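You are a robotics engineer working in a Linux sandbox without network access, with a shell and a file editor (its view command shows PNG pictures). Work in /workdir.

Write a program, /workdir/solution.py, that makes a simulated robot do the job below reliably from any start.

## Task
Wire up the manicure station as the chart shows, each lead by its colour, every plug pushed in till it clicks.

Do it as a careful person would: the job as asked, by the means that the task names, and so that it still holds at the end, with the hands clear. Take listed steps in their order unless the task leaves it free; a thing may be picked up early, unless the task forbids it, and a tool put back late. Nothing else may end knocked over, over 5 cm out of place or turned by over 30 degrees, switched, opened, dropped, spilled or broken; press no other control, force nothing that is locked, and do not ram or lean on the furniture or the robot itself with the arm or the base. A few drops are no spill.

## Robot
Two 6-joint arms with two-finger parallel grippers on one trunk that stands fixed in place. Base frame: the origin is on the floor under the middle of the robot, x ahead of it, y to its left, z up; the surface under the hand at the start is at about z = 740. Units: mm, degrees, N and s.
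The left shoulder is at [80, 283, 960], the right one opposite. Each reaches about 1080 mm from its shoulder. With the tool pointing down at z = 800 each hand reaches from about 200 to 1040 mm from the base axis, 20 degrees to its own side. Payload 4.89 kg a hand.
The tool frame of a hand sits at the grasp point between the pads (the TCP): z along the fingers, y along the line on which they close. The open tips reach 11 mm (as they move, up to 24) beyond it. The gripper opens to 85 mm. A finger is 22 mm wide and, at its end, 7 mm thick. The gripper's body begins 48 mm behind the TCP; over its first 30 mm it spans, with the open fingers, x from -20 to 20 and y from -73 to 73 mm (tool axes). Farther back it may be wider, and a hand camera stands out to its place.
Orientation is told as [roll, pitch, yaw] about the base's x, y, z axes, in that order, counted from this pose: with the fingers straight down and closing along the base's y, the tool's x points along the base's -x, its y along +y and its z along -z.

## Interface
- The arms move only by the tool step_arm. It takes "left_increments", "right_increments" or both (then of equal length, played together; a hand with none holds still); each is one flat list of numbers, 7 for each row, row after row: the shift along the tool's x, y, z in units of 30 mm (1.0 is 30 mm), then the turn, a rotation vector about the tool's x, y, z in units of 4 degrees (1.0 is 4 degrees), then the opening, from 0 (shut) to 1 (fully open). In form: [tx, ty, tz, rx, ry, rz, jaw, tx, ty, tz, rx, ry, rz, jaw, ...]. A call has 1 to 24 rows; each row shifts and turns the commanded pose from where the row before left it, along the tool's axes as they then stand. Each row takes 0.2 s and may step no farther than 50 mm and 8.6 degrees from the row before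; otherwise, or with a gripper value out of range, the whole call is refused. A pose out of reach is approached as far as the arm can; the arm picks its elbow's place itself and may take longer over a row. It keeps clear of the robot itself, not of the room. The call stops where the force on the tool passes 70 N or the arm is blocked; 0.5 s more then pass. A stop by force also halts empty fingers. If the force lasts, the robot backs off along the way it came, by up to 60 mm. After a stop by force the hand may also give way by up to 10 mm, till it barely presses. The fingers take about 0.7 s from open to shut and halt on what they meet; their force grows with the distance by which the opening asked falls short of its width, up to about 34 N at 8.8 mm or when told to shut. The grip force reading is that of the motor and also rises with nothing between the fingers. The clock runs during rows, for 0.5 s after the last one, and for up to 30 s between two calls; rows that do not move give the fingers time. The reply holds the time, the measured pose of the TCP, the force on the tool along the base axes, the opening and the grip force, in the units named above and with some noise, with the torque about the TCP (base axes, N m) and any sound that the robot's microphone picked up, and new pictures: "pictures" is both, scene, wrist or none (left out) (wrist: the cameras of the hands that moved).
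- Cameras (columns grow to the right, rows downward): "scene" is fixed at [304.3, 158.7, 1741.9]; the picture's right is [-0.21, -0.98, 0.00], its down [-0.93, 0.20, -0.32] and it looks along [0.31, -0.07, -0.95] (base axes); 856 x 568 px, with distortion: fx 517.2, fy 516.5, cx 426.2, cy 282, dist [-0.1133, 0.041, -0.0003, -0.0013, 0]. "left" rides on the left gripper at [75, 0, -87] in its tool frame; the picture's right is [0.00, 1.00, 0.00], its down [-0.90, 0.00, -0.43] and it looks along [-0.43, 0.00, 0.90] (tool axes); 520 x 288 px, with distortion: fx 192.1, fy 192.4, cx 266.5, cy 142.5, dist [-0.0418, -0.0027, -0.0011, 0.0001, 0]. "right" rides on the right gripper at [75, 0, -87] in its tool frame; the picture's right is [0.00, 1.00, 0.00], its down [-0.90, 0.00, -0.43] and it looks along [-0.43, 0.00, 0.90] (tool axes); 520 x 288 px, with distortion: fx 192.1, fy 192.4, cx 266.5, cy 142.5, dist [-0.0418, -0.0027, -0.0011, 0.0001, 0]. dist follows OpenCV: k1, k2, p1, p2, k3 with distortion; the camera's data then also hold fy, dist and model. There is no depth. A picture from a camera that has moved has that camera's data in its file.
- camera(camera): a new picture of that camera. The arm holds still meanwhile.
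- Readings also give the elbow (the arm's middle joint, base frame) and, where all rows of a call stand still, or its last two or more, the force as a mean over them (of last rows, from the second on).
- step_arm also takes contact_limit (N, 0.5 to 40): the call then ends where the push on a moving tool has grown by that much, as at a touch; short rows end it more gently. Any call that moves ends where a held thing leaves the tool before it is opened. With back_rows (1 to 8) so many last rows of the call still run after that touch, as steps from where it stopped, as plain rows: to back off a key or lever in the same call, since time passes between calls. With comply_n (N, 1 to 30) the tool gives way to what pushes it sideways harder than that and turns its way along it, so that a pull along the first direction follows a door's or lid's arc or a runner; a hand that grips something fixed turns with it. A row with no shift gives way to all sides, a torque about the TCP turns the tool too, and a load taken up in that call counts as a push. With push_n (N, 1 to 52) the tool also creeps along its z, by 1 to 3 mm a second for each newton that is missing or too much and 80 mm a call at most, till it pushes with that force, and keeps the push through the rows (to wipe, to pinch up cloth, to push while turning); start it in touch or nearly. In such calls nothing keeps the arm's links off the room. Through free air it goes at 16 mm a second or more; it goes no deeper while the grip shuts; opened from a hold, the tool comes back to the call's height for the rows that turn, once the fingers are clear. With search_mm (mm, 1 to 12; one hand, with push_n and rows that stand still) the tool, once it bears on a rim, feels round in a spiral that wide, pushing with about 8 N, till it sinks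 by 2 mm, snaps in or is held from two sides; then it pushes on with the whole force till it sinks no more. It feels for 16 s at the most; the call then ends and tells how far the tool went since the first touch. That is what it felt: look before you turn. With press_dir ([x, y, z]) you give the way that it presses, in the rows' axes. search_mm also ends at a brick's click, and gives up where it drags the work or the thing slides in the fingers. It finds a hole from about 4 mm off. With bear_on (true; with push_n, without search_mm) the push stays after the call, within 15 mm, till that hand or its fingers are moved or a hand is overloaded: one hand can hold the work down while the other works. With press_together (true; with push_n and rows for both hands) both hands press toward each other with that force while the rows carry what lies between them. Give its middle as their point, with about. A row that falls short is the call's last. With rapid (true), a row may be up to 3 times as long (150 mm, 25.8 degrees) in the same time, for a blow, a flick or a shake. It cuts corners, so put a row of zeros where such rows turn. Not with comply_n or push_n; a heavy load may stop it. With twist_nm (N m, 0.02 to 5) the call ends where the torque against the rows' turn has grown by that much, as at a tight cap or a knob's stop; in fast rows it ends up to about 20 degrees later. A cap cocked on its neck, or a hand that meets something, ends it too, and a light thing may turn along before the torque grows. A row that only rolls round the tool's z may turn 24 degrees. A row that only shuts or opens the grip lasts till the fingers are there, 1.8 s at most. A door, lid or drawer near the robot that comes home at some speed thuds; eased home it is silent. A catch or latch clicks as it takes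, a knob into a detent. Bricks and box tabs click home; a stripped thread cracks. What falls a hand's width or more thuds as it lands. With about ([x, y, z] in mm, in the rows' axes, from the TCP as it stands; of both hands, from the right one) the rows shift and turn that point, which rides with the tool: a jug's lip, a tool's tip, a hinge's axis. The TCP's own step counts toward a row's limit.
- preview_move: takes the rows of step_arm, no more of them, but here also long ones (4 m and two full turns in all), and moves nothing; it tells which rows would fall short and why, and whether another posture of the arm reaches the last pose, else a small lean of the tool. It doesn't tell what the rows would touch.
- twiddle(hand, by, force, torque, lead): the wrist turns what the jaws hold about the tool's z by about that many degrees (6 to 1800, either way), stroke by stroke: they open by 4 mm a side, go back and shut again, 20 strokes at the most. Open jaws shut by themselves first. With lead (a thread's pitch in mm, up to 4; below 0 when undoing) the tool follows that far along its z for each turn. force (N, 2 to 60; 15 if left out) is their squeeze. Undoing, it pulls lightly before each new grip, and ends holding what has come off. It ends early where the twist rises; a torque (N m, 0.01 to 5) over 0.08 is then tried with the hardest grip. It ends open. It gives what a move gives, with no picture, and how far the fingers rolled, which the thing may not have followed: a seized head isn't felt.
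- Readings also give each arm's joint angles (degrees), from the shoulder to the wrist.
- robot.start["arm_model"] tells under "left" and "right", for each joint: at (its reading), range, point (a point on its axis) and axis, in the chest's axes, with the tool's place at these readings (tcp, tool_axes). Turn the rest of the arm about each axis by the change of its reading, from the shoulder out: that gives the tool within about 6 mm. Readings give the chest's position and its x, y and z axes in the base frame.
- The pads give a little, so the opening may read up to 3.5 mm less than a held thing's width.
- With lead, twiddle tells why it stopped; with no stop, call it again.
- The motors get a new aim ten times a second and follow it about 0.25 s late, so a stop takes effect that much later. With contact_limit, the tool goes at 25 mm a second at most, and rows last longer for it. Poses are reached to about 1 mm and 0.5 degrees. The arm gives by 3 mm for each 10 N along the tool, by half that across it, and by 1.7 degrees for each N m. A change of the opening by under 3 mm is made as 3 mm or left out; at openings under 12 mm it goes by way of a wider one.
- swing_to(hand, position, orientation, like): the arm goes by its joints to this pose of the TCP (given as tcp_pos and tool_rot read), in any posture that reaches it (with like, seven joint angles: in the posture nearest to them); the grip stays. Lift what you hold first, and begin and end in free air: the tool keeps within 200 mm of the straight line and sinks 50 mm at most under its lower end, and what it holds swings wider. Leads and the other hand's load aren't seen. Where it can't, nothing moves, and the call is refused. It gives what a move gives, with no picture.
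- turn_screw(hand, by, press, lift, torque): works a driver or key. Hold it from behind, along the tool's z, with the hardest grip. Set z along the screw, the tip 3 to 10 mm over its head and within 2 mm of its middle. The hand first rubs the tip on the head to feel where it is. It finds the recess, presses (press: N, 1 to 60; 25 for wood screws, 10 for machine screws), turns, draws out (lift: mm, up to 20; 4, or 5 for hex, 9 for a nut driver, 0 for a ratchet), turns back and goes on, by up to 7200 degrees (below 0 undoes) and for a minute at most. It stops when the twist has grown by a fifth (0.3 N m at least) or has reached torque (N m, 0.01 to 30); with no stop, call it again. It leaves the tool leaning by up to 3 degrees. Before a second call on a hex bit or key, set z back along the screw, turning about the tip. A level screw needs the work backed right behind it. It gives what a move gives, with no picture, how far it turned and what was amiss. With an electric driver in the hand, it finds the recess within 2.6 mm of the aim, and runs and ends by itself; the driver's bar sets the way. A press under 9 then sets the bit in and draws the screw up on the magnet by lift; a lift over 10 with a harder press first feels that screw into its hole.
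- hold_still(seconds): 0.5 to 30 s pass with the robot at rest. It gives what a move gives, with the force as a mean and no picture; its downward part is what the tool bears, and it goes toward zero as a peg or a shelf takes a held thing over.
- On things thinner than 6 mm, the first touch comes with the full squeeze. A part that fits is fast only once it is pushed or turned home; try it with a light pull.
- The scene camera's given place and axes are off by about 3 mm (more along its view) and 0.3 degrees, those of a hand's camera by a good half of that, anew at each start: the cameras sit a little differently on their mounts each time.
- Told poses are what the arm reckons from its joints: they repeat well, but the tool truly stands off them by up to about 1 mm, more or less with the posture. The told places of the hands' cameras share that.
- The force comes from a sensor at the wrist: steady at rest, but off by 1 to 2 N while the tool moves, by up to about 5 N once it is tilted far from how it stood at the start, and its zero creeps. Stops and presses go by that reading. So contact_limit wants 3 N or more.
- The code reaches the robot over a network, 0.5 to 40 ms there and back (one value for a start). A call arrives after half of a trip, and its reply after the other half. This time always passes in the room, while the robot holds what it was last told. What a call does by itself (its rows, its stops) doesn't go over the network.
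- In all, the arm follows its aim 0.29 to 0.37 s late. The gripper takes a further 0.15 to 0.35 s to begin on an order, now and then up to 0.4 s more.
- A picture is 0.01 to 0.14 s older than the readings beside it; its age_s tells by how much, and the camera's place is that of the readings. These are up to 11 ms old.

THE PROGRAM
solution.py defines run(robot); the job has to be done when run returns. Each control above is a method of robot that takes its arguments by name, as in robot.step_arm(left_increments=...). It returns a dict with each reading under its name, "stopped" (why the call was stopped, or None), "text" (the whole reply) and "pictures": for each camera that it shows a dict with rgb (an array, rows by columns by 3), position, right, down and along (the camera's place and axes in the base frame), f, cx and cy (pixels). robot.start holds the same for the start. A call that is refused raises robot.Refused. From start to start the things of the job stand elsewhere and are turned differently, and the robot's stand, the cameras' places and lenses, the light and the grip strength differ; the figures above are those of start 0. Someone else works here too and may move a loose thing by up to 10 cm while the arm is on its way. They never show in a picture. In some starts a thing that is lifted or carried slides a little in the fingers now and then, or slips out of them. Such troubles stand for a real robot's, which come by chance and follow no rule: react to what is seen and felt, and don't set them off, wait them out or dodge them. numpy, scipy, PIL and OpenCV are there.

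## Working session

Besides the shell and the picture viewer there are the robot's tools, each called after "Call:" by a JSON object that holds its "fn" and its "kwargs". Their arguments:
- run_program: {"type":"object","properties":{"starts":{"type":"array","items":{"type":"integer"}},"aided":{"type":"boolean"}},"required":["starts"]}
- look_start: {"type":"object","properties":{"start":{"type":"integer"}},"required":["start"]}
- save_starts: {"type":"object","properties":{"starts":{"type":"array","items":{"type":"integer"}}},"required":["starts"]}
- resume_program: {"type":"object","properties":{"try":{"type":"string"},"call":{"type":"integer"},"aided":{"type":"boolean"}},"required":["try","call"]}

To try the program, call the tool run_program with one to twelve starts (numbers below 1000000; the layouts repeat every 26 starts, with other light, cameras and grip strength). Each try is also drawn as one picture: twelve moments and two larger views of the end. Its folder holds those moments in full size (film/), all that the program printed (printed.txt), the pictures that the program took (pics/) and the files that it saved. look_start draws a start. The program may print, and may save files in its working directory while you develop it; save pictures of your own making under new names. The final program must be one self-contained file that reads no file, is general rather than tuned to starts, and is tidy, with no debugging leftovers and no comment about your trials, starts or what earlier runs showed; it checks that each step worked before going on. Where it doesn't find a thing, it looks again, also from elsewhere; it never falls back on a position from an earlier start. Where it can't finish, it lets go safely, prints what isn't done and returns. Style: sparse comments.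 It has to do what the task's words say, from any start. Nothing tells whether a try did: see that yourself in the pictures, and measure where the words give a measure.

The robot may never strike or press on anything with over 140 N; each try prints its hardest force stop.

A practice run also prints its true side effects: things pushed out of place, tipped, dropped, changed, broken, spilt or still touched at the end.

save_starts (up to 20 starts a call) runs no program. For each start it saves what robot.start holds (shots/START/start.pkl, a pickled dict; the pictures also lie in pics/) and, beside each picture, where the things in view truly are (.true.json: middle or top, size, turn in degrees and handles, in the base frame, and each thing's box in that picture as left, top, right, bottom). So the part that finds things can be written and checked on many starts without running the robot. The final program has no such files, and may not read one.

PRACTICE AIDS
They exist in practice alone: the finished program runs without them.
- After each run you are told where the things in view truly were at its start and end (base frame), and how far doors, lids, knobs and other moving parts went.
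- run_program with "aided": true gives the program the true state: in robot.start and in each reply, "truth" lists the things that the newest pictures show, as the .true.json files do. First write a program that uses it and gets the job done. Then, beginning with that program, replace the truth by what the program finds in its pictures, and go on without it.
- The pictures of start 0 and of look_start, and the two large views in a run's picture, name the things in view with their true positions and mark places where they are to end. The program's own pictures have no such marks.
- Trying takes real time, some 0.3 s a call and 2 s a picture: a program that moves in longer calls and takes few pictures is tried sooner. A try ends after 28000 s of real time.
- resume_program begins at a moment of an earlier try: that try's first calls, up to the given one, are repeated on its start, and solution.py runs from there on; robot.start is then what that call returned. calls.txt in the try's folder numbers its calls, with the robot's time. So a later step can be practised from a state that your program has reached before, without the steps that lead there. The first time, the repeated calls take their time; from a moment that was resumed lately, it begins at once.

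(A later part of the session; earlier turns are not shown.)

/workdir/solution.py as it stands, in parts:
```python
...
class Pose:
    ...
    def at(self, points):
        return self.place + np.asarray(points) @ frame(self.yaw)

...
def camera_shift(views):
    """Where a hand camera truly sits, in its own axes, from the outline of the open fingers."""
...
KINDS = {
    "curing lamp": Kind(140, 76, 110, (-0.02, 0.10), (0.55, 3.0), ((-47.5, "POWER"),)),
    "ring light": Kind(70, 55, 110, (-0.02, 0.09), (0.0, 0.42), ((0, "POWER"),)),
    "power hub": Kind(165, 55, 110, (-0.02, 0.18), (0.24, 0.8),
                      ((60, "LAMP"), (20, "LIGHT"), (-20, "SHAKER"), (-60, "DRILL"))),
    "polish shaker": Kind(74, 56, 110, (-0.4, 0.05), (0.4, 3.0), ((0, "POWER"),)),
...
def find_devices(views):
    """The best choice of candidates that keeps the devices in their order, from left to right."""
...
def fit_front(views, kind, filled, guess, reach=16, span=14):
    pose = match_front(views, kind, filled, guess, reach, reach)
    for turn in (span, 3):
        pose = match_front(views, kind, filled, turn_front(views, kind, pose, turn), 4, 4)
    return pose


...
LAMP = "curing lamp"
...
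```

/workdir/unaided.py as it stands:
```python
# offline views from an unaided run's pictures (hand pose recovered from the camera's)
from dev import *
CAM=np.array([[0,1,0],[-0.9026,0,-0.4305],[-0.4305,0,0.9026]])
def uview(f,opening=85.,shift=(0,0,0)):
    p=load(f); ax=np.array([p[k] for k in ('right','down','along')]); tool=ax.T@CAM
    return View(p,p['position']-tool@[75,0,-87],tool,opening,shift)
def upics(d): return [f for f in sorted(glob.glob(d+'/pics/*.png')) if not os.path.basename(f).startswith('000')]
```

```bash
cd /workdir && cat > moved.py <<'EOF'
# device displacement: first survey's pictures against the true end places of the seated plugs
from unaided import *
END={ # lamp, ring, hub LAMP, shaker, drill POWER, pedal  (true plug x,y at the end)
144:[(836,392),(837,295),(835,199),(836,-21),(836,-110),(846,-280)],
145:[(886,288),(887,195),(886,100),(886,-105),(887,-220),(897,-361)],
146:[(835,237),(837,145),(836,50),(837,-156),(837,-281),(846,-441)],
147:[(835,401),(837,295),(836,196),(836,-24),(836,-117),(847,-272)],
148:[(836,300),(836,196),(837,101),(837,-107),(836,-228),(846,-372)],
149:[(887,188),(887,94),(887,0),(887,-211),(887,-309),(897,-475)],
150:[(787,388),(786,295),(786,200),(787,-19),(785,-106),(796,-271)],
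151:[(836,188),(836,95),(835,-10),(837,-221),(836,-329),(847,-472)],
152:[(885,341),(885,245),(886,149),(887,-52),(886,-155),(896,-321)],
153:[(787,288),(785,195),(786,94),(786,-115),(785,-206),(797,-387)],
154:[(886,352),(886,245),(885,149),(886,-56),(886,-184),(896,-322)],
157:[(972,308),(836,245),(836,150),(836,-57),(836,-154),(846,-318)]}
for s,ends in END.items():
    fs=upics(f'runs/025_start{s}')[:6]
    sh={h:camera_shift([uview(f) for f in fs if h in f]) for h in ('left','right')}
    V=[uview(f,85.,sh['left' if 'left' in f else 'right']) for f in fs]
    found=find_devices(V); out=[]
    for (name,kind),(x,y) in zip(KINDS.items(),ends):
        p=found[name]; q=fit_front(V,kind,[],p,reach=12); p=q if q.score>0.4 else p
        end=np.array([x+(4 if name=='foot pedal' else 14)+55,y-kind.sockets[0][0]])
        out.append(f"{name.split()[-1]} {np.linalg.norm(p.at([55,0,0])[:2]-end):3.0f}mm {p.yaw:4.0f}°")
    print(s,' | '.join(out),flush=True)
EOF
python3 moved.py; cmp solution.py final_v3.py && cmp solution.py runs/025_start157/solution.py && echo same; grep -n -i -E "open\(|truth|pickle|imwrite|debug|start [0-9]|trial|TODO" solution.py; grep -n "print(" solution.py; python3 -m pyflakes solution.py 2>&1 | head
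```

```text
144 lamp  17mm   -2° | light   6mm    0° | hub   2mm   -0° | shaker  38mm   -1° | unit  17mm    0° | pedal  12mm   -6°
145 lamp   3mm   -2° | light   2mm   -0° | hub   1mm   -0° | shaker   5mm   -1° | unit   3mm   -2° | pedal  14mm    6°
146 lamp   4mm   -1° | light   3mm    0° | hub  14mm   -1° | shaker  15mm    2° | unit  19mm   -2° | pedal  23mm    1°
147 lamp  19mm    4° | light   1mm    0° | hub   5mm   -1° | shaker  34mm   -3° | unit   1mm    0° | pedal   2mm    0°
148 lamp  17mm    1° | light   1mm   -0° | hub   1mm    0° | shaker  18mm   -0° | unit  13mm   -6° | pedal   2mm    1°
149 lamp   4mm   -1° | light   4mm   -0° | hub   4mm   -0° | shaker  28mm    2° | unit  11mm    3° | pedal  20mm   -9°
150 lamp   1mm   -2° | light   3mm   -0° | hub   2mm   -0° | shaker  20mm   -9° | unit  21mm    3° | pedal  14mm   -6°
151 lamp   2mm   -1° | light   2mm    0° | hub  25mm   -3° | shaker  10mm    1° | unit  16mm   -7° | pedal   6mm    2°
152 lamp  18mm   -0° | light   1mm   -0° | hub   2mm    0° | shaker  30mm    5° | unit   8mm    3° | pedal  22mm   -1°
153 lamp   2mm   -1° | light   2mm    0° | hub  19mm   -2° | shaker   1mm   -0° | unit  15mm    7° | pedal  22mm   -7°
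154 lamp   9mm    4° | light   3mm   -0° | hub   0mm    0° | shaker  21mm    6° | unit  13mm   -7° | pedal  30mm   -3°
157 lamp  30mm   -3° | light   6mm   -1° | hub   2mm    0° | shaker   7mm    4° | unit  20mm    4° | pedal  14mm   -9°
same
1323:                print("Setback:", setback)
1335:            print(f"Not done: the {end.colour} lead to {end.label} on the {end.device}")
1337:        print("Not done: putting the curing lamp back behind the rail")
python3.13: No module named pyflakes
```

```bash
cd /workdir && grep -n -E '^\s*#|"""' solution.py | cut -c1-170
```

```text
1:"""Wire up the manicure station: five leads, ten plugs, each pushed in till it clicks."""
18:# log(red/green) and log(blue/green) of each lead, against the table's colour
28:    """Rows: ahead, left and up for something that points along yaw."""
49:    """How far the finger tips stand beyond the TCP."""
55:    """A place and a heading, with how well they matched the pictures."""
68:    """A picture together with the camera that took it."""
86:        """For each colour, how far each pixel's tint goes from the table's toward it: about 1 on that lead."""
141:        """The commonest light, slightly warm colour: the table top."""
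160:    """Points on the outline of the open pads, in the tool frame, with their edge's direction."""
173:    """Where a hand camera truly sits, in its own axes, from the outline of the open fingers."""
202:# tint: log(red/green) and log(blue/green) against the table; light: range of brightness against the table
225:    """The images' values at these points, the nearer views counting more."""
234:    """Places where something of this colour and size stands; a pose is the foot of its front's middle."""
260:    """The best choice of candidates that keeps the devices in their order, from left to right."""
274:    """Whether two devices can be neighbours: side by side, or one partly behind the other."""
286:    """A label, and its socket if that is empty, as they show on a dark or a light front."""
313:    """Slide a front's labels and sockets over the pictures, up to so far ahead and aside."""
343:    """Turn a front about its sockets till its lower edge shows sharpest."""
380:    """Signed distance from each pixel to the convex hull of the outline's points."""
388:    """One lead's colour in one picture, within a margin round the pose that its plug is thought to have."""
411:    """Least squares in millimetres and degrees, with slopes taken over a fifth of one."""
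419:    """Poses near a place at which a plug's body, its tail and the bare table round them suit the picture."""
443:    """Fit a plug lying on the table; its pose is the middle of its body and the way its pin points."""
460:    """The plugs of a colour that lie on the table between these bounds, best first."""
485:    """How well the picture shows a plug in the fingers, in about the pose that it is meant to have."""
499:    """The gap between a socket and the body of the plug in it, how far to its left that plug is, and the match."""
513:    """Poses along the cable behind a plug, each heading toward the plug. It may run under other cables."""
530:    """A step did not work as meant."""
556:        """Rows that lead straight from the commanded pose to this one, which becomes the commanded pose."""
572:        """A move through free air, which has to arrive."""
591:        """Go by the joints to a pose, in the posture nearest to these joint angles."""
615:    """Move one arm or both in straight lines; returns why the move was stopped, if it was."""
652:    """The fingers point ahead, dipping a little, and close from above and below."""
657:    """Where the TCP stands while the tips hold a level plug whose body's middle is here."""
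664:    """Whether fingers, body and camera of a hand in this pose keep clear of the devices."""
701:    """How far the other cables keep from each spot round a plug. Those that hang on a device are "fixed"."""
715:        # A cable sags from its socket to the table, so near the devices it may be at any height.
730:        """Whether the plug can be lifted without taking another cable up with it."""
743:        """Each with the cable's pose there, its length up to the middle of the plug, and a cost."""
746:            # A loop that juts out over the table's edge droops.
755:        """How awkward it would be to take the plug if its body lay here and pointed along this axis."""
769:    """Where to take a lead and where to let it go, so that its plug slides to a bare place."""
803:# The chart, in the order of work; each lead's left socket comes first.
809:# Where each lead waits, measured leftward from the hub, so that none that is wired before it comes to lie on it
811:# How far before the devices and to the left of a lead a hand goes to look for its plugs
887:        """Bring one open hand here while the other makes room."""
895:        """A pose to look at a front from; behind the rail, that is through the gap beside the ring light."""
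903:        """Look down on a front from a safe height, and know it by its labels or by a plug that sits in it."""
926:        """Push a device home with the shut fingers, so that it cannot give way to a plug."""
954:        """Take the lamp by its roof, with the wrist turned over and the hand level, and lift it across the rail."""
997:        """Behind the rail nothing backs the lamp, so it is wired in front of it and put back afterwards."""
1029:        """Look for a lead's loose plugs from one place after another, till all are in plain sight."""
1044:        """The open ends of the lead whose turn it is; one that keeps failing waits for the others."""
1050:        """A plug and its socket. The one that moves away from its mate goes first, so the cable makes no loop."""
1062:        """Look at a plug from close by, following it if it has moved."""
1082:        """Lower the fingers round a lead and shut them; returns how much higher than meant they stand."""
1095:        """A wholly loose lead that lies outside its lane, if there is one; those with an empty lane come first."""
1123:        """Lift a lead by its middle till it hangs free, and lay it in its lane with the plugs toward the devices."""
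1147:        """Slide a crowded plug over the table to a bare place."""
1176:        """Push a plug on in short steps, then ease off; tells if it clicked, and how far short of home it came."""
1218:        """Whatever happens within, the hand lets go and comes up afterwards; after a setback it first puts down."""
1245:        """How far a plug stands out of its socket; None if there is none in it."""
1250:            # The plug marks its socket better than a faint label does.
1255:        """Push a plug that sticks in its socket from behind, with the fingers shut round its sleeve."""
1272:            # A jammed plug looks almost like a latched one, so a silent plug counts as home only after three presses.
1280:        """Look at every socket once more, and take those off the list whose plug has come out."""
```

Call:
{"fn": "run_program", "kwargs": {"starts": [155,156,158,159,160,161,162,163,164,165,166,167]}}

```text
start 155: the program ran to its end; ended at 634 s after 406 calls; force stops 0; side effects: none; picture: runs/026_start155/film.png
truly, at the start (base frame, mm): purple lead middle [480.0, 157.0, 743.0]; purple plug middle [596.0, 196.0, 746.0], turned -92.0 degrees; purple plug middle [587.0, 117.0, 747.0], turned -88.0 degrees; yellow lead middle [585.0, 338.0, 743.0]; yellow plug middle [697.0, 376.0, 746.0], turned -91.0 degrees; yellow plug middle [695.0, 296.0, 746.0], turned -91.0 degrees; green lead middle [462.0, 52.0, 744.0]; green plug middle [572.0, 85.0, 746.0], turned -98.0 degrees; green plug middle [572.0, 4.0, 747.0], turned -89.0 degrees; red lead middle [566.0, -16.0, 743.0]; red plug middle [652.0, 65.0, 746.0], turned -67.0 degrees; red plug middle [684.0, -9.0, 746.0], turned -67.0 degrees; blue lead middle [516.0,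 -171.0, 743.0]; blue plug middle [631.0, -113.0, 746.0], turned -81.0 degrees; blue plug middle [643.0, -192.0, 746.0], turned -81.0 degrees; foot pedal middle [793.0, -275.0, 768.0], turned -98.0 degrees
truly, at the end (base frame, mm): purple lead middle [633.0, 288.0, 754.0]; purple plug middle [737.0, 388.0, 770.0], turned -91.0 degrees; purple plug middle [736.0, 198.0, 770.0], turned -90.0 degrees; yellow lead middle [628.0, 221.0, 753.0]; yellow plug middle [735.0, 295.0, 770.0], turned -89.0 degrees; yellow plug middle [737.0, 158.0, 770.0], turned -90.0 degrees; green lead middle [628.0, 49.0, 753.0]; green plug middle [737.0, 117.0, 770.0], turned -89.0 degrees; green plug middle [736.0, -18.0, 770.0], turned -90.0 degrees; red lead middle [632.0, -25.0, 754.0]; red plug middle [737.0, 77.0, 770.0], turned -90.0 degrees; red plug middle [736.0, -117.0, 770.0], turned -91.0 degrees; blue lead middle [627.0, -226.0, 754.0]; blue plug middle [747.0, -174.0, 770.0], turned -90.0 degrees; blue plug middle [746.0, -282.0, 770.0], turned -90.0 degrees; desk ring light middle [806.0, 295.0, 861.0], turned -90.0 degrees

start 156: the program ran to its end; ended at 643 s after 410 calls; force stops 0; side effects: none; picture: runs/026_start156/film.png
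truly, at the start (base frame, mm): purple lead middle [502.0, 138.0, 743.0]; purple plug middle [593.0, 213.0, 746.0], turned -70.0 degrees; purple plug middle [620.0, 138.0, 746.0], turned -70.0 degrees; yellow lead middle [465.0, 298.0, 742.0]; yellow plug middle [565.0, 361.0, 746.0], turned -78.0 degrees; yellow plug middle [582.0, 283.0, 746.0], turned -78.0 degrees; green lead middle [466.0, 9.0, 742.0]; green plug middle [579.0, 38.0, 747.0], turned -96.0 degrees; green plug middle [575.0, -42.0, 746.0], turned -96.0 degrees; red lead middle [561.0, 15.0, 743.0]; red plug middle [676.0, 44.0, 746.0], turned -96.0 degrees; red plug middle [668.0, -35.0, 746.0], turned -95.0 degrees; blue lead middle [525.0, -191.0, 743.0]; blue plug middle [651.0, -171.0, 746.0], turned -99.0 degrees; blue plug middle [639.0, -250.0, 746.0], turned -99.0 degrees; drill unit middle [795.0, -193.0, 770.0], turned -96.0 degrees
truly, at the end (base frame, mm): purple lead middle [632.0, 240.0, 754.0]; purple plug middle [737.0, 339.0, 770.0], turned -91.0 degrees; purple plug middle [736.0, 148.0, 770.0], turned -91.0 degrees; yellow lead middle [628.0, 172.0, 753.0]; yellow plug middle [735.0, 246.0, 770.0], turned -90.0 degrees; yellow plug middle [737.0, 108.0, 770.0], turned -90.0 degrees; green lead middle [629.0, 9.0, 752.0]; green plug middle [737.0, 67.0, 770.0], turned -89.0 degrees; green plug middle [737.0, -65.0, 770.0], turned -91.0 degrees; red lead middle [633.0, -75.0, 755.0]; red plug middle [736.0, 28.0, 770.0], turned -90.0 degrees; red plug middle [735.0, -169.0, 770.0], turned -90.0 degrees; blue lead middle [626.0, -282.0, 754.0]; blue plug middle [746.0, -226.0, 770.0], turned -90.0 degrees; blue plug middle [747.0, -337.0, 770.0], turned -90.0 degrees; desk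 ring light middle [806.0, 245.0, 861.0], turned -91.0 degrees

start 158: the program ran to its end; ended at 613 s after 392 calls; force stops 0; side effects: none; picture: runs/026_start158/film.png
truly, at the start (base frame, mm): purple lead middle [556.0, 238.0, 743.0]; purple plug middle [661.0, 292.0, 746.0], turned -83.0 degrees; purple plug middle [671.0, 212.0, 746.0], turned -83.0 degrees; yellow lead middle [498.0, 438.0, 743.0]; yellow plug middle [615.0, 453.0, 746.0], turned -103.0 degrees; yellow plug middle [597.0, 375.0, 746.0], turned -103.0 degrees; green lead middle [557.0, -70.0, 743.0]; green plug middle [673.0, -47.0, 746.0], turned -99.0 degrees; green plug middle [661.0, -126.0, 746.0], turned -99.0 degrees; red lead middle [573.0, 98.0, 743.0]; red plug middle [671.0, 163.0, 746.0], turned -76.0 degrees; red plug middle [691.0, 86.0, 746.0], turned -76.0 degrees; blue lead middle [565.0, -256.0, 743.0]; blue plug middle [665.0, -176.0, 746.0], turned -70.0 degrees; blue plug middle [693.0, -251.0, 746.0], turned -70.0 degrees; desk ring light middle [805.0, 295.0, 861.0], turned -90.0 degrees
truly, at the end (base frame, mm): purple lead middle [632.0, 289.0, 754.0]; purple plug middle [737.0, 388.0, 770.0], turned -90.0 degrees; purple plug middle [736.0, 200.0, 770.0], turned -90.0 degrees; yellow lead middle [628.0, 223.0, 753.0]; yellow plug middle [736.0, 295.0, 770.0], turned -90.0 degrees; yellow plug middle [737.0, 160.0, 770.0], turned -90.0 degrees; green lead middle [628.0, 49.0, 753.0]; green plug middle [736.0, 119.0, 770.0], turned -89.0 degrees; green plug middle [736.0, -20.0, 769.0], turned -90.0 degrees; red lead middle [633.0, -24.0, 754.0]; red plug middle [737.0, 79.0, 770.0], turned -90.0 degrees; red plug middle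 [736.0, -117.0, 769.0], turned -90.0 degrees; blue lead middle [627.0, -225.0, 754.0]; blue plug middle [747.0, -173.0, 770.0], turned -90.0 degrees; blue plug middle [747.0, -274.0, 770.0], turned -90.0 degrees; desk ring light middle [806.0, 295.0, 861.0], turned -90.0 degrees

start 159: the program ran to its end; ended at 614 s after 413 calls; force stops 0; side effects: none; picture: runs/026_start159/film.png
truly, at the start (base frame, mm): purple lead middle [657.0, 226.0, 743.0]; purple plug middle [774.0, 210.0, 746.0], turned -117.0 degrees; purple plug middle [737.0, 140.0, 746.0], turned -118.0 degrees; yellow lead middle [632.0, 337.0, 742.0]; yellow plug middle [742.0, 380.0, 746.0], turned -88.0 degrees; yellow plug middle [745.0, 300.0, 746.0], turned -89.0 degrees; green lead middle [676.0, -100.0, 743.0]; green plug middle [772.0, -31.0, 746.0], turned -74.0 degrees; green plug middle [794.0, -107.0, 746.0], turned -74.0 degrees; red lead middle [676.0, 34.0, 743.0]; red plug middle [778.0, 94.0, 746.0], turned -79.0 degrees; red plug middle [792.0, 16.0, 746.0], turned -79.0 degrees; blue lead middle [578.0, -203.0, 738.0]; blue plug middle [703.0, -178.0, 746.0], turned -97.0 degrees; blue plug middle [694.0, -257.0, 746.0], turned -97.0 degrees; drill unit middle [952.0, -192.0, 770.0], turned -90.0 degrees
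truly, at the end (base frame, mm): purple lead middle [783.0, 241.0, 754.0]; purple plug middle [886.0, 345.0, 770.0], turned -90.0 degrees; purple plug middle [887.0, 147.0, 770.0], turned -90.0 degrees; yellow lead middle [778.0, 169.0, 753.0]; yellow plug middle [887.0, 245.0, 770.0], turned -90.0 degrees; yellow plug middle [885.0, 107.0, 770.0], turned -90.0 degrees; green lead middle [778.0, 3.0, 753.0]; green plug middle [887.0, 67.0, 770.0], turned -90.0 degrees; green plug middle [886.0, -59.0, 770.0], turned -90.0 degrees; red lead middle [782.0, -73.0, 754.0]; red plug middle [886.0, 27.0, 770.0], turned -90.0 degrees; red plug middle [886.0, -163.0, 770.0], turned -92.0 degrees; blue lead middle [776.0, -265.0, 755.0]; blue plug middle [897.0, -220.0, 770.0], turned -90.0 degrees; blue plug middle [896.0, -314.0, 770.0], turned -90.0 degrees

start 160: the program ran to its end; ended at 599 s after 408 calls; force stops 0; side effects: none; picture: runs/026_start160/film.png
truly, at the start (base frame, mm): purple lead middle [505.0, 143.0, 744.0]; purple plug middle [617.0, 187.0, 746.0], turned -89.0 degrees; purple plug middle [615.0, 98.0, 747.0], turned -90.0 degrees; yellow lead middle [552.0, 312.0, 743.0]; yellow plug middle [667.0, 343.0, 746.0], turned -95.0 degrees; yellow plug middle [660.0, 263.0, 746.0], turned -95.0 degrees; green lead middle [581.0, -117.0, 743.0]; green plug middle [696.0, -145.0, 746.0], turned -124.0 degrees; green plug middle [652.0, -212.0, 746.0], turned -124.0 degrees; red lead middle [584.0, 67.0, 743.0]; red plug middle [672.0, 148.0, 746.0], turned -70.0 degrees; red plug middle [701.0, 73.0, 746.0], turned -69.0 degrees; blue lead middle [546.0, -305.0, 743.0]; blue plug middle [669.0, -269.0, 746.0], turned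 -92.0 degrees; blue plug middle [667.0, -349.0, 746.0], turned -92.0 degrees; drill unit middle [792.0, -246.0, 770.0], turned -91.0 degrees
truly, at the end (base frame, mm): purple lead middle [633.0, 195.0, 754.0]; purple plug middle [737.0, 295.0, 770.0], turned -89.0 degrees; purple plug middle [737.0, 100.0, 770.0], turned -91.0 degrees; yellow lead middle [628.0, 124.0, 753.0]; yellow plug middle [737.0, 195.0, 770.0], turned -90.0 degrees; yellow plug middle [736.0, 60.0, 770.0], turned -91.0 degrees; green lead middle [627.0, -45.0, 753.0]; green plug middle [735.0, 20.0, 770.0], turned -90.0 degrees; green plug middle [737.0, -108.0, 770.0], turned -91.0 degrees; red lead middle [633.0, -123.0, 754.0]; red plug middle [737.0, -20.0, 770.0], turned -90.0 degrees; red plug middle [736.0, -218.0, 770.0], turned -91.0 degrees; blue lead middle [626.0, -324.0, 754.0]; blue plug middle [747.0, -274.0, 770.0], turned -90.0 degrees; blue plug middle [746.0, -372.0, 770.0], turned -90.0 degrees; mini curing lamp middle [805.0, 343.0, 778.0], turned -90.0 degrees

start 161: the program ran to its end; ended at 589 s after 372 calls; force stops 0; side effects: none; picture: runs/026_start161/film.png
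truly, at the start (base frame, mm): purple lead middle [597.0, 189.0, 743.0]; purple plug middle [716.0, 202.0, 746.0], turned -103.0 degrees; purple plug middle [695.0, 125.0, 747.0], turned -103.0 degrees; yellow lead middle [614.0, 315.0, 743.0]; yellow plug middle [722.0, 363.0, 746.0], turned -86.0 degrees; yellow plug middle [727.0, 283.0, 746.0], turned -86.0 degrees; green lead middle [626.0, -45.0, 743.0]; green plug middle [743.0, -55.0, 746.0], turned -115.0 degrees; green plug middle [710.0, -127.0, 746.0], turned -115.0 degrees; red lead middle [696.0, 98.0, 743.0]; red plug middle [806.0, 139.0, 746.0], turned -89.0 degrees; red plug middle [807.0, 59.0, 746.0], turned -90.0 degrees; blue lead middle [635.0, -207.0, 743.0]; blue plug middle [761.0, -227.0, 746.0], turned -117.0 degrees; blue plug middle [725.0, -298.0, 746.0], turned -117.0 degrees; polish shaker middle [872.0, -67.0, 781.0], turned -92.0 degrees
truly, at the end (base frame, mm): purple lead middle [733.0, 245.0, 754.0]; purple plug middle [836.0, 349.0, 770.0], turned -89.0 degrees; purple plug middle [837.0, 149.0, 770.0], turned -90.0 degrees; yellow lead middle [728.0, 172.0, 753.0]; yellow plug middle [836.0, 245.0, 770.0], turned -90.0 degrees; yellow plug middle [836.0, 109.0, 770.0], turned -90.0 degrees; green lead middle [728.0, 1.0, 753.0]; green plug middle [837.0, 69.0, 770.0], turned -90.0 degrees; green plug middle [836.0, -68.0, 770.0], turned -90.0 degrees; red lead middle [732.0, -72.0, 754.0]; red plug middle [835.0, 29.0, 769.0], turned -90.0 degrees; red plug middle [837.0, -161.0, 770.0], turned -90.0 degrees; blue lead middle [726.0, -275.0, 754.0]; blue plug middle [846.0, -217.0, 770.0], turned -90.0 degrees; blue plug middle [846.0, -330.0, 770.0], turned -90.0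 degrees; desk ring light middle [906.0, 245.0, 861.0], turned -90.0 degrees

start 162: the program ran to its end; ended at 566 s after 366 calls; force stops 0; side effects: none; picture: runs/026_start162/film.png
truly, at the start (base frame, mm): purple lead middle [542.0, 238.0, 744.0]; purple plug middle [656.0, 269.0, 746.0], turned -95.0 degrees; purple plug middle [649.0, 189.0, 746.0], turned -95.0 degrees; yellow lead middle [535.0, 328.0, 743.0]; yellow plug middle [619.0, 413.0, 746.0], turned -65.0 degrees; yellow plug middle [652.0, 340.0, 746.0], turned -64.0 degrees; green lead middle [585.0, -85.0, 743.0]; green plug middle [702.0, -69.0, 746.0], turned -102.0 degrees; green plug middle [686.0, -147.0, 746.0], turned -102.0 degrees; red lead middle [553.0, 72.0, 743.0]; red plug middle [672.0, 76.0, 746.0], turned -108.0 degrees; red plug middle [647.0, 0.0, 746.0], turned -108.0 degrees; blue lead middle [528.0, -296.0, 743.0]; blue plug middle [643.0, -241.0, 746.0], turned -83.0 degrees; blue plug middle [653.0, -321.0, 746.0], turned -83.0 degrees; desk ring light middle [805.0, 245.0, 861.0], turned -90.0 degrees
truly, at the end (base frame, mm): purple lead middle [632.0, 238.0, 754.0]; purple plug middle [736.0, 338.0, 770.0], turned -91.0 degrees; purple plug middle [737.0, 145.0, 770.0], turned -90.0 degrees; yellow lead middle [627.0, 170.0, 753.0]; yellow plug middle [735.0, 245.0, 770.0], turned -90.0 degrees; yellow plug middle [736.0, 105.0, 770.0], turned -90.0 degrees; green lead middle [627.0, -6.0, 753.0]; green plug middle [735.0, 65.0, 770.0], turned -89.0 degrees; green plug middle [735.0, -73.0, 770.0], turned -90.0 degrees; red lead middle [633.0, -77.0, 754.0]; red plug middle [736.0, 25.0, 770.0], turned -89.0 degrees;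 red plug middle [737.0, -170.0, 770.0], turned -90.0 degrees; blue lead middle [626.0, -272.0, 755.0]; blue plug middle [747.0, -226.0, 770.0], turned -90.0 degrees; blue plug middle [747.0, -322.0, 770.0], turned -90.0 degrees; desk ring light middle [806.0, 245.0, 861.0], turned -90.0 degrees

start 163: the program ran to its end; ended at 757 s after 469 calls; force stops 0; side effects: none; picture: runs/026_start163/film.png
truly, at the start (base frame, mm): purple lead middle [700.0, 206.0, 743.0]; purple plug middle [818.0, 200.0, 746.0], turned -113.0 degrees; purple plug middle [787.0, 126.0, 746.0], turned -113.0 degrees; yellow lead middle [722.0, 329.0, 743.0]; yellow plug middle [838.0, 353.0, 746.0], turned -98.0 degrees; yellow plug middle [827.0, 274.0, 746.0], turned -98.0 degrees; green lead middle [733.0, -84.0, 744.0]; green plug middle [851.0, -81.0, 746.0], turned -108.0 degrees; green plug middle [826.0, -157.0, 746.0], turned -107.0 degrees; red lead middle [709.0, -37.0, 743.0]; red plug middle [785.0, 45.0, 746.0], turned -63.0 degrees; red plug middle [831.0, -19.0, 747.0], turned -68.0 degrees; blue lead middle [640.0, -332.0, 743.0]; blue plug middle [729.0, -241.0, 746.0], turned -63.0 degrees; blue plug middle [766.0, -312.0, 746.0], turned -63.0 degrees
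truly, at the end (base frame, mm): purple lead middle [781.0, 189.0, 756.0]; purple plug middle [885.0, 290.0, 770.0], turned -89.0 degrees; purple plug middle [885.0, 100.0, 770.0], turned -90.0 degrees; yellow lead middle [777.0, 122.0, 756.0]; yellow plug middle [885.0, 195.0, 770.0], turned -90.0 degrees; yellow plug middle [886.0, 60.0, 769.0], turned -90.0 degrees; green lead middle [797.0, -47.0, 758.0]; green plug middle [886.0, 19.0, 770.0], turned 92.0 degrees; green plug middle [886.0, -117.0, 769.0], turned 91.0 degrees; red lead middle [693.0, 138.0, 746.0]; red plug middle [782.0, 157.0, 746.0], turned -94.0 degrees; red plug middle [814.0, 168.0, 751.0], turned -71.0 degrees; blue lead middle [776.0, -329.0, 754.0]; blue plug middle [896.0, -273.0, 770.0], turned -90.0 degrees; blue plug middle [895.0, -380.0, 770.0], turned -90.0 degrees
Setback: the right arm does not reach its aim
Setback: the right arm does not reach its aim
Setback: the right arm does not reach its aim
Setback: the right arm does not reach its aim
Setback: the right arm does not reach its aim
Setback: the right arm does not reach its aim
Setback: the right arm does not reach its aim
Setback: the right arm does not reach its aim
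Setback: the right arm does not reach its aim
Setback: the right arm does not reach its aim
Setback: the right arm does not reach its aim
Setback: the right arm does not reach its aim
Setback: the right arm does not reach its aim
Setback: the right arm does not reach its aim
Setback: the right arm does not reach its aim
Setback: the right arm does not reach its aim
Not done: the red lead to DRILL on the power hub
Not done: the red lead to POWER on the drill unit

start 164: the program ran to its end; ended at 562 s after 377 calls; force stops 0; side effects: none; picture: runs/026_start164/film.png
truly, at the start (base frame, mm): purple lead middle [684.0, 126.0, 743.0]; purple plug middle [801.0, 143.0, 746.0], turned -103.0 degrees; purple plug middle [785.0, 64.0, 746.0], turned -102.0 degrees; yellow lead middle [574.0, 182.0, 743.0]; yellow plug middle [652.0, 269.0, 746.0], turned -62.0 degrees; yellow plug middle [695.0, 193.0, 747.0], turned -67.0 degrees; green lead middle [653.0, -186.0, 743.0]; green plug middle [755.0, -126.0, 746.0], turned -79.0 degrees; green plug middle [770.0, -204.0, 746.0], turned -79.0 degrees; red lead middle [624.0, -6.0, 743.0]; red plug middle [739.0, 24.0, 746.0], turned -95.0 degrees; red plug middle [732.0, -56.0, 746.0], turned -95.0 degrees; blue lead middle [594.0, -343.0, 743.0]; blue plug middle [721.0, -324.0, 746.0], turned -100.0 degrees; blue plug middle [707.0, -403.0, 746.0], turned -100.0 degrees; mini curing lamp middle [905.0, 285.0, 778.0], turned -90.0 degrees
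truly, at the end (base frame, mm): purple lead middle [732.0, 138.0, 754.0]; purple plug middle [835.0, 239.0, 770.0], turned -91.0 degrees; purple plug middle [836.0, 45.0, 770.0], turned -91.0 degrees; yellow lead middle [728.0, 65.0, 753.0]; yellow plug middle [835.0, 145.0, 770.0], turned -90.0 degrees; yellow plug middle [836.0, 5.0, 770.0], turned -90.0 degrees; green lead middle [727.0, -103.0, 753.0]; green plug middle [836.0, -35.0, 770.0], turned -89.0 degrees; green plug middle [836.0, -168.0, 770.0], turned -90.0 degrees; red lead middle [732.0, -173.0, 754.0]; red plug middle [837.0, -75.0, 770.0], turned -90.0 degrees; red plug middle [836.0, -259.0, 770.0], turned -90.0 degrees; blue lead middle [726.0, -374.0, 754.0]; blue plug middle [846.0, -316.0, 770.0], turned -90.0 degrees; blue plug middle [846.0, -429.0, 770.0], turned -90.0 degrees; mini curing lamp middle [906.0, 285.0, 778.0], turned -90.0 degrees

start 165: the program ran to its end; ended at 570 s after 361 calls; force stops 0; side effects: none; picture: runs/026_start165/film.png
truly, at the start (base frame, mm): purple lead middle [547.0, 117.0, 743.0]; purple plug middle [651.0, 172.0, 746.0], turned -82.0 degrees; purple plug middle [663.0, 93.0, 746.0], turned -82.0 degrees; yellow lead middle [520.0, 258.0, 743.0]; yellow plug middle [633.0, 294.0, 746.0], turned -92.0 degrees; yellow plug middle [630.0, 214.0, 746.0], turned -92.0 degrees; green lead middle [532.0, -151.0, 744.0]; green plug middle [645.0, -148.0, 746.0], turned -108.0 degrees; green plug middle [630.0, -222.0, 746.0], turned -111.0 degrees; red lead middle [515.0, -53.0, 744.0]; red plug middle [622.0, 12.0, 746.0], turned -75.0 degrees; red plug middle [623.0, -66.0, 746.0], turned -73.0 degrees; blue lead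 middle [467.0, -324.0, 742.0]; blue plug middle [595.0, -314.0, 746.0], turned -103.0 degrees; blue plug middle [576.0, -392.0, 746.0], turned -103.0 degrees; foot pedal middle [797.0, -409.0, 768.0], turned -92.0 degrees
truly, at the end (base frame, mm): purple lead middle [632.0, 137.0, 754.0]; purple plug middle [736.0, 238.0, 770.0], turned -90.0 degrees; purple plug middle [736.0, 44.0, 770.0], turned -90.0 degrees; yellow lead middle [629.0, 70.0, 753.0]; yellow plug middle [737.0, 145.0, 770.0], turned -90.0 degrees; yellow plug middle [737.0, 4.0, 770.0], turned -90.0 degrees; green lead middle [628.0, -102.0, 753.0]; green plug middle [736.0, -36.0, 770.0], turned -89.0 degrees; green plug middle [736.0, -165.0, 770.0], turned -90.0 degrees; red lead middle [631.0, -177.0, 754.0]; red plug middle [735.0, -76.0, 770.0], turned -90.0 degrees; red plug middle [736.0, -267.0, 770.0], turned -90.0 degrees; blue lead middle [626.0, -370.0, 754.0]; blue plug middle [746.0, -323.0, 770.0], turned -90.0 degrees; blue plug middle [747.0, -410.0, 770.0], turned -90.0 degrees; mini curing lamp middle [806.0, 285.0, 778.0], turned -90.0 degrees

start 166: the program ran to its end; ended at 625 s after 406 calls; force stops 0; side effects: none; picture: runs/026_start166/film.png
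truly, at the start (base frame, mm): purple lead middle [691.0, 140.0, 743.0]; purple plug middle [780.0, 218.0, 746.0], turned -68.0 degrees; purple plug middle [809.0, 144.0, 746.0], turned -68.0 degrees; yellow lead middle [688.0, 394.0, 743.0]; yellow plug middle [804.0, 374.0, 746.0], turned -120.0 degrees; yellow plug middle [765.0, 304.0, 746.0], turned -120.0 degrees; green lead middle [617.0, -88.0, 742.0]; green plug middle [716.0, -23.0, 746.0], turned -77.0 degrees; green plug middle [735.0, -101.0, 746.0], turned -77.0 degrees; red lead middle [666.0, 22.0, 743.0]; red plug middle [770.0, 80.0, 746.0], turned -81.0 degrees; red plug middle [783.0, 1.0, 746.0], turned -81.0 degrees; blue lead middle [647.0, -211.0, 743.0]; blue plug middle [769.0, -172.0, 746.0], turned -91.0 degrees; blue plug middle [768.0, -252.0, 746.0], turned -91.0 degrees
truly, at the end (base frame, mm): purple lead middle [783.0, 186.0, 754.0]; purple plug middle [887.0, 288.0, 770.0], turned -90.0 degrees; purple plug middle [886.0, 94.0, 770.0], turned -90.0 degrees; yellow lead middle [778.0, 121.0, 753.0]; yellow plug middle [887.0, 195.0, 770.0], turned -90.0 degrees; yellow plug middle [887.0, 54.0, 770.0], turned -90.0 degrees; green lead middle [777.0, -49.0, 753.0]; green plug middle [887.0, 14.0, 770.0], turned -89.0 degrees; green plug middle [885.0, -111.0, 770.0], turned -90.0 degrees; red lead middle [783.0, -129.0, 754.0]; red plug middle [886.0, -26.0, 770.0], turned -90.0 degrees; red plug middle [887.0, -221.0, 770.0], turned -91.0 degrees; blue lead middle [777.0, -318.0, 754.0]; blue plug middle [897.0, -277.0, 770.0], turned -90.0 degrees; blue plug middle [896.0, -365.0, 770.0], turned -90.0 degrees

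start 167: the program ran to its end; ended at 602 s after 409 calls; force stops 0; side effects: none; picture: runs/026_start167/film.png
truly, at the start (base frame, mm): purple lead middle [519.0, -5.0, 742.0]; purple plug middle [629.0, 37.0, 746.0], turned -88.0 degrees; purple plug middle [631.0, -43.0, 746.0], turned -89.0 degrees; yellow lead middle [584.0, 203.0, 743.0]; yellow plug middle [691.0, 254.0, 746.0], turned -84.0 degrees; yellow plug middle [699.0, 174.0, 746.0], turned -84.0 degrees; green lead middle [613.0, -209.0, 743.0]; green plug middle [724.0, -169.0, 746.0], turned -90.0 degrees; green plug middle [724.0, -249.0, 746.0], turned -90.0 degrees; red lead middle [584.0, 20.0, 744.0]; red plug middle [671.0, 101.0, 746.0], turned -68.0 degrees; red plug middle [702.0, 27.0, 746.0], turned -67.0 degrees; blue lead middle [601.0, -396.0, 743.0]; blue plug middle [691.0, -305.0, 746.0], turned -63.0 degrees; blue plug middle [728.0, -376.0, 746.0], turned -63.0 degrees; drill unit middle [853.0, -289.0, 770.0], turned -87.0 degrees
truly, at the end (base frame, mm): purple lead middle [688.0, 153.0, 754.0]; purple plug middle [786.0, 269.0, 770.0], turned -90.0 degrees; purple plug middle [787.0, 43.0, 770.0], turned -90.0 degrees; yellow lead middle [678.0, 70.0, 753.0]; yellow plug middle [787.0, 145.0, 770.0], turned -90.0 degrees; yellow plug middle [786.0, 3.0, 770.0], turned -90.0 degrees; green lead middle [677.0, -102.0, 753.0]; green plug middle [787.0, -37.0, 770.0], turned -90.0 degrees; green plug middle [786.0, -167.0, 770.0], turned -92.0 degrees; red lead middle [681.0, -174.0, 754.0]; red plug middle [785.0, -77.0, 770.0], turned -90.0 degrees; red plug middle [787.0, -259.0, 770.0], turned -90.0 degrees; blue lead middle [677.0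, -371.0, 754.0]; blue plug middle [797.0, -315.0, 770.0], turned -90.0 degrees; blue plug middle [796.0, -423.0, 770.0], turned -90.0 degrees; mini curing lamp middle [855.0, 317.0, 778.0], turned -89.0 degrees
```

Call:
{"fn": "run_program", "kwargs": {"starts": [168,169]}}

```text
start 168: the program ran to its end; ended at 578 s after 394 calls; force stops 0; side effects: none; picture: runs/027_start168/film.png
truly, at the start (base frame, mm): purple lead middle [570.0, 177.0, 745.0]; purple plug middle [683.0, 218.0, 747.0], turned -89.0 degrees; purple plug middle [679.0, 141.0, 747.0], turned -89.0 degrees; yellow lead middle [590.0, 254.0, 744.0]; yellow plug middle [661.0, 347.0, 746.0], turned -57.0 degrees; yellow plug middle [706.0, 281.0, 746.0], turned -56.0 degrees; green lead middle [569.0, -82.0, 743.0]; green plug middle [675.0, -29.0, 746.0], turned -83.0 degrees; green plug middle [684.0, -109.0, 746.0], turned -83.0 degrees; red lead middle [575.0, 113.0, 743.0]; red plug middle [691.0, 93.0, 746.0], turned -118.0 degrees; red plug middle [653.0, 24.0, 746.0], turned -119.0 degrees; blue lead middle [591.0, -296.0, 743.0]; blue plug middle [689.0, -214.0, 746.0], turned -68.0 degrees; blue plug middle [719.0, -288.0, 746.0], turned -68.0 degrees; desk ring light middle [855.0, 245.0, 861.0], turned -90.0 degrees
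truly, at the end (base frame, mm): purple lead middle [683.0, 244.0, 754.0]; purple plug middle [786.0, 347.0, 770.0], turned -90.0 degrees; purple plug middle [786.0, 150.0, 770.0], turned -90.0 degrees; yellow lead middle [678.0, 172.0, 753.0]; yellow plug middle [787.0, 245.0, 770.0], turned -90.0 degrees; yellow plug middle [787.0, 110.0, 770.0], turned -90.0 degrees; green lead middle [679.0, -11.0, 753.0]; green plug middle [786.0, 70.0, 770.0], turned -89.0 degrees; green plug middle [786.0, -91.0, 770.0], turned -90.0 degrees; red lead middle [685.0, -80.0, 755.0]; red plug middle [787.0, 30.0, 770.0], turned -90.0 degrees; red plug middle [786.0, -181.0, 770.0], turned -90.0 degrees; blue lead middle [676.0, -286.0, 755.0]; blue plug middle [797.0, -237.0, 770.0], turned -90.0 degrees; blue plug middle [797.0, -331.0, 770.0], turned -90.0 degrees; desk ring light middle [856.0, 245.0, 861.0], turned -90.0 degrees

start 169: the program ran to its end; ended at 775 s after 466 calls; force stops 0; side effects: none; picture: runs/027_start169/film.png
truly, at the start (base frame, mm): purple lead middle [601.0, 110.0, 743.0]; purple plug middle [718.0, 115.0, 746.0], turned -106.0 degrees; purple plug middle [696.0, 40.0, 746.0], turned -107.0 degrees; yellow lead middle [581.0, 158.0, 743.0]; yellow plug middle [653.0, 252.0, 746.0], turned -57.0 degrees; yellow plug middle [696.0, 185.0, 747.0], turned -57.0 degrees; green lead middle [661.0, -201.0, 744.0]; green plug middle [778.0, -188.0, 746.0], turned -104.0 degrees; green plug middle [759.0, -266.0, 746.0], turned -103.0 degrees; red lead middle [661.0, -109.0, 743.0]; red plug middle [759.0, -43.0, 746.0], turned -76.0 degrees; red plug middle [779.0, -121.0, 747.0], turned -76.0 degrees; blue lead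 middle [626.0, -339.0, 743.0]; blue plug middle [751.0, -311.0, 746.0], turned -96.0 degrees; blue plug middle [743.0, -391.0, 746.0], turned -96.0 degrees; drill unit middle [890.0, -296.0, 770.0], turned -83.0 degrees
truly, at the end (base frame, mm): purple lead middle [733.0, 143.0, 754.0]; purple plug middle [836.0, 248.0, 770.0], turned -89.0 degrees; purple plug middle [836.0, 48.0, 770.0], turned -90.0 degrees; yellow lead middle [728.0, 72.0, 753.0]; yellow plug middle [836.0, 145.0, 770.0], turned -90.0 degrees; yellow plug middle [837.0, 8.0, 770.0], turned -90.0 degrees; green lead middle [816.0, -65.0, 770.0]; green plug middle [769.0, -158.0, 746.0], turned -56.0 degrees; green plug middle [788.0, -172.0, 749.0], turned -107.0 degrees; red lead middle [732.0, -171.0, 753.0]; red plug middle [835.0, -72.0, 770.0], turned -90.0 degrees; red plug middle [837.0, -261.0, 770.0], turned -91.0 degrees; blue lead middle [726.0, -372.0, 754.0]; blue plug middle [846.0, -318.0, 770.0], turned -90.0 degrees; blue plug middle [846.0, -425.0, 770.0], turned -90.0 degrees; mini curing lamp middle [905.0, 295.0, 778.0], turned -89.0 degrees
Setback: something lies under the fingers
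Setback: there is no room to take the green lead
Setback: there is no room to take the green lead
Setback: there is no room to take the green lead
Setback: there is no room to take the green lead
Setback: there is no room to take the green lead
Setback: there is no room to take the green lead
Setback: there is no room to take the green lead
Setback: there is no room to take the green lead
Setback: there is no room to take the green lead
Setback: there is no room to take the green lead
Setback: there is no room to take the green lead
Setback: there is no room to take the green lead
Setback: there is no room to take the green lead
Setback: there is no room to take the green lead
Setback: there is no room to take the green lead
Not done: the green lead to SHAKER on the power hub
Not done: the green lead to POWER on the polish shaker
```

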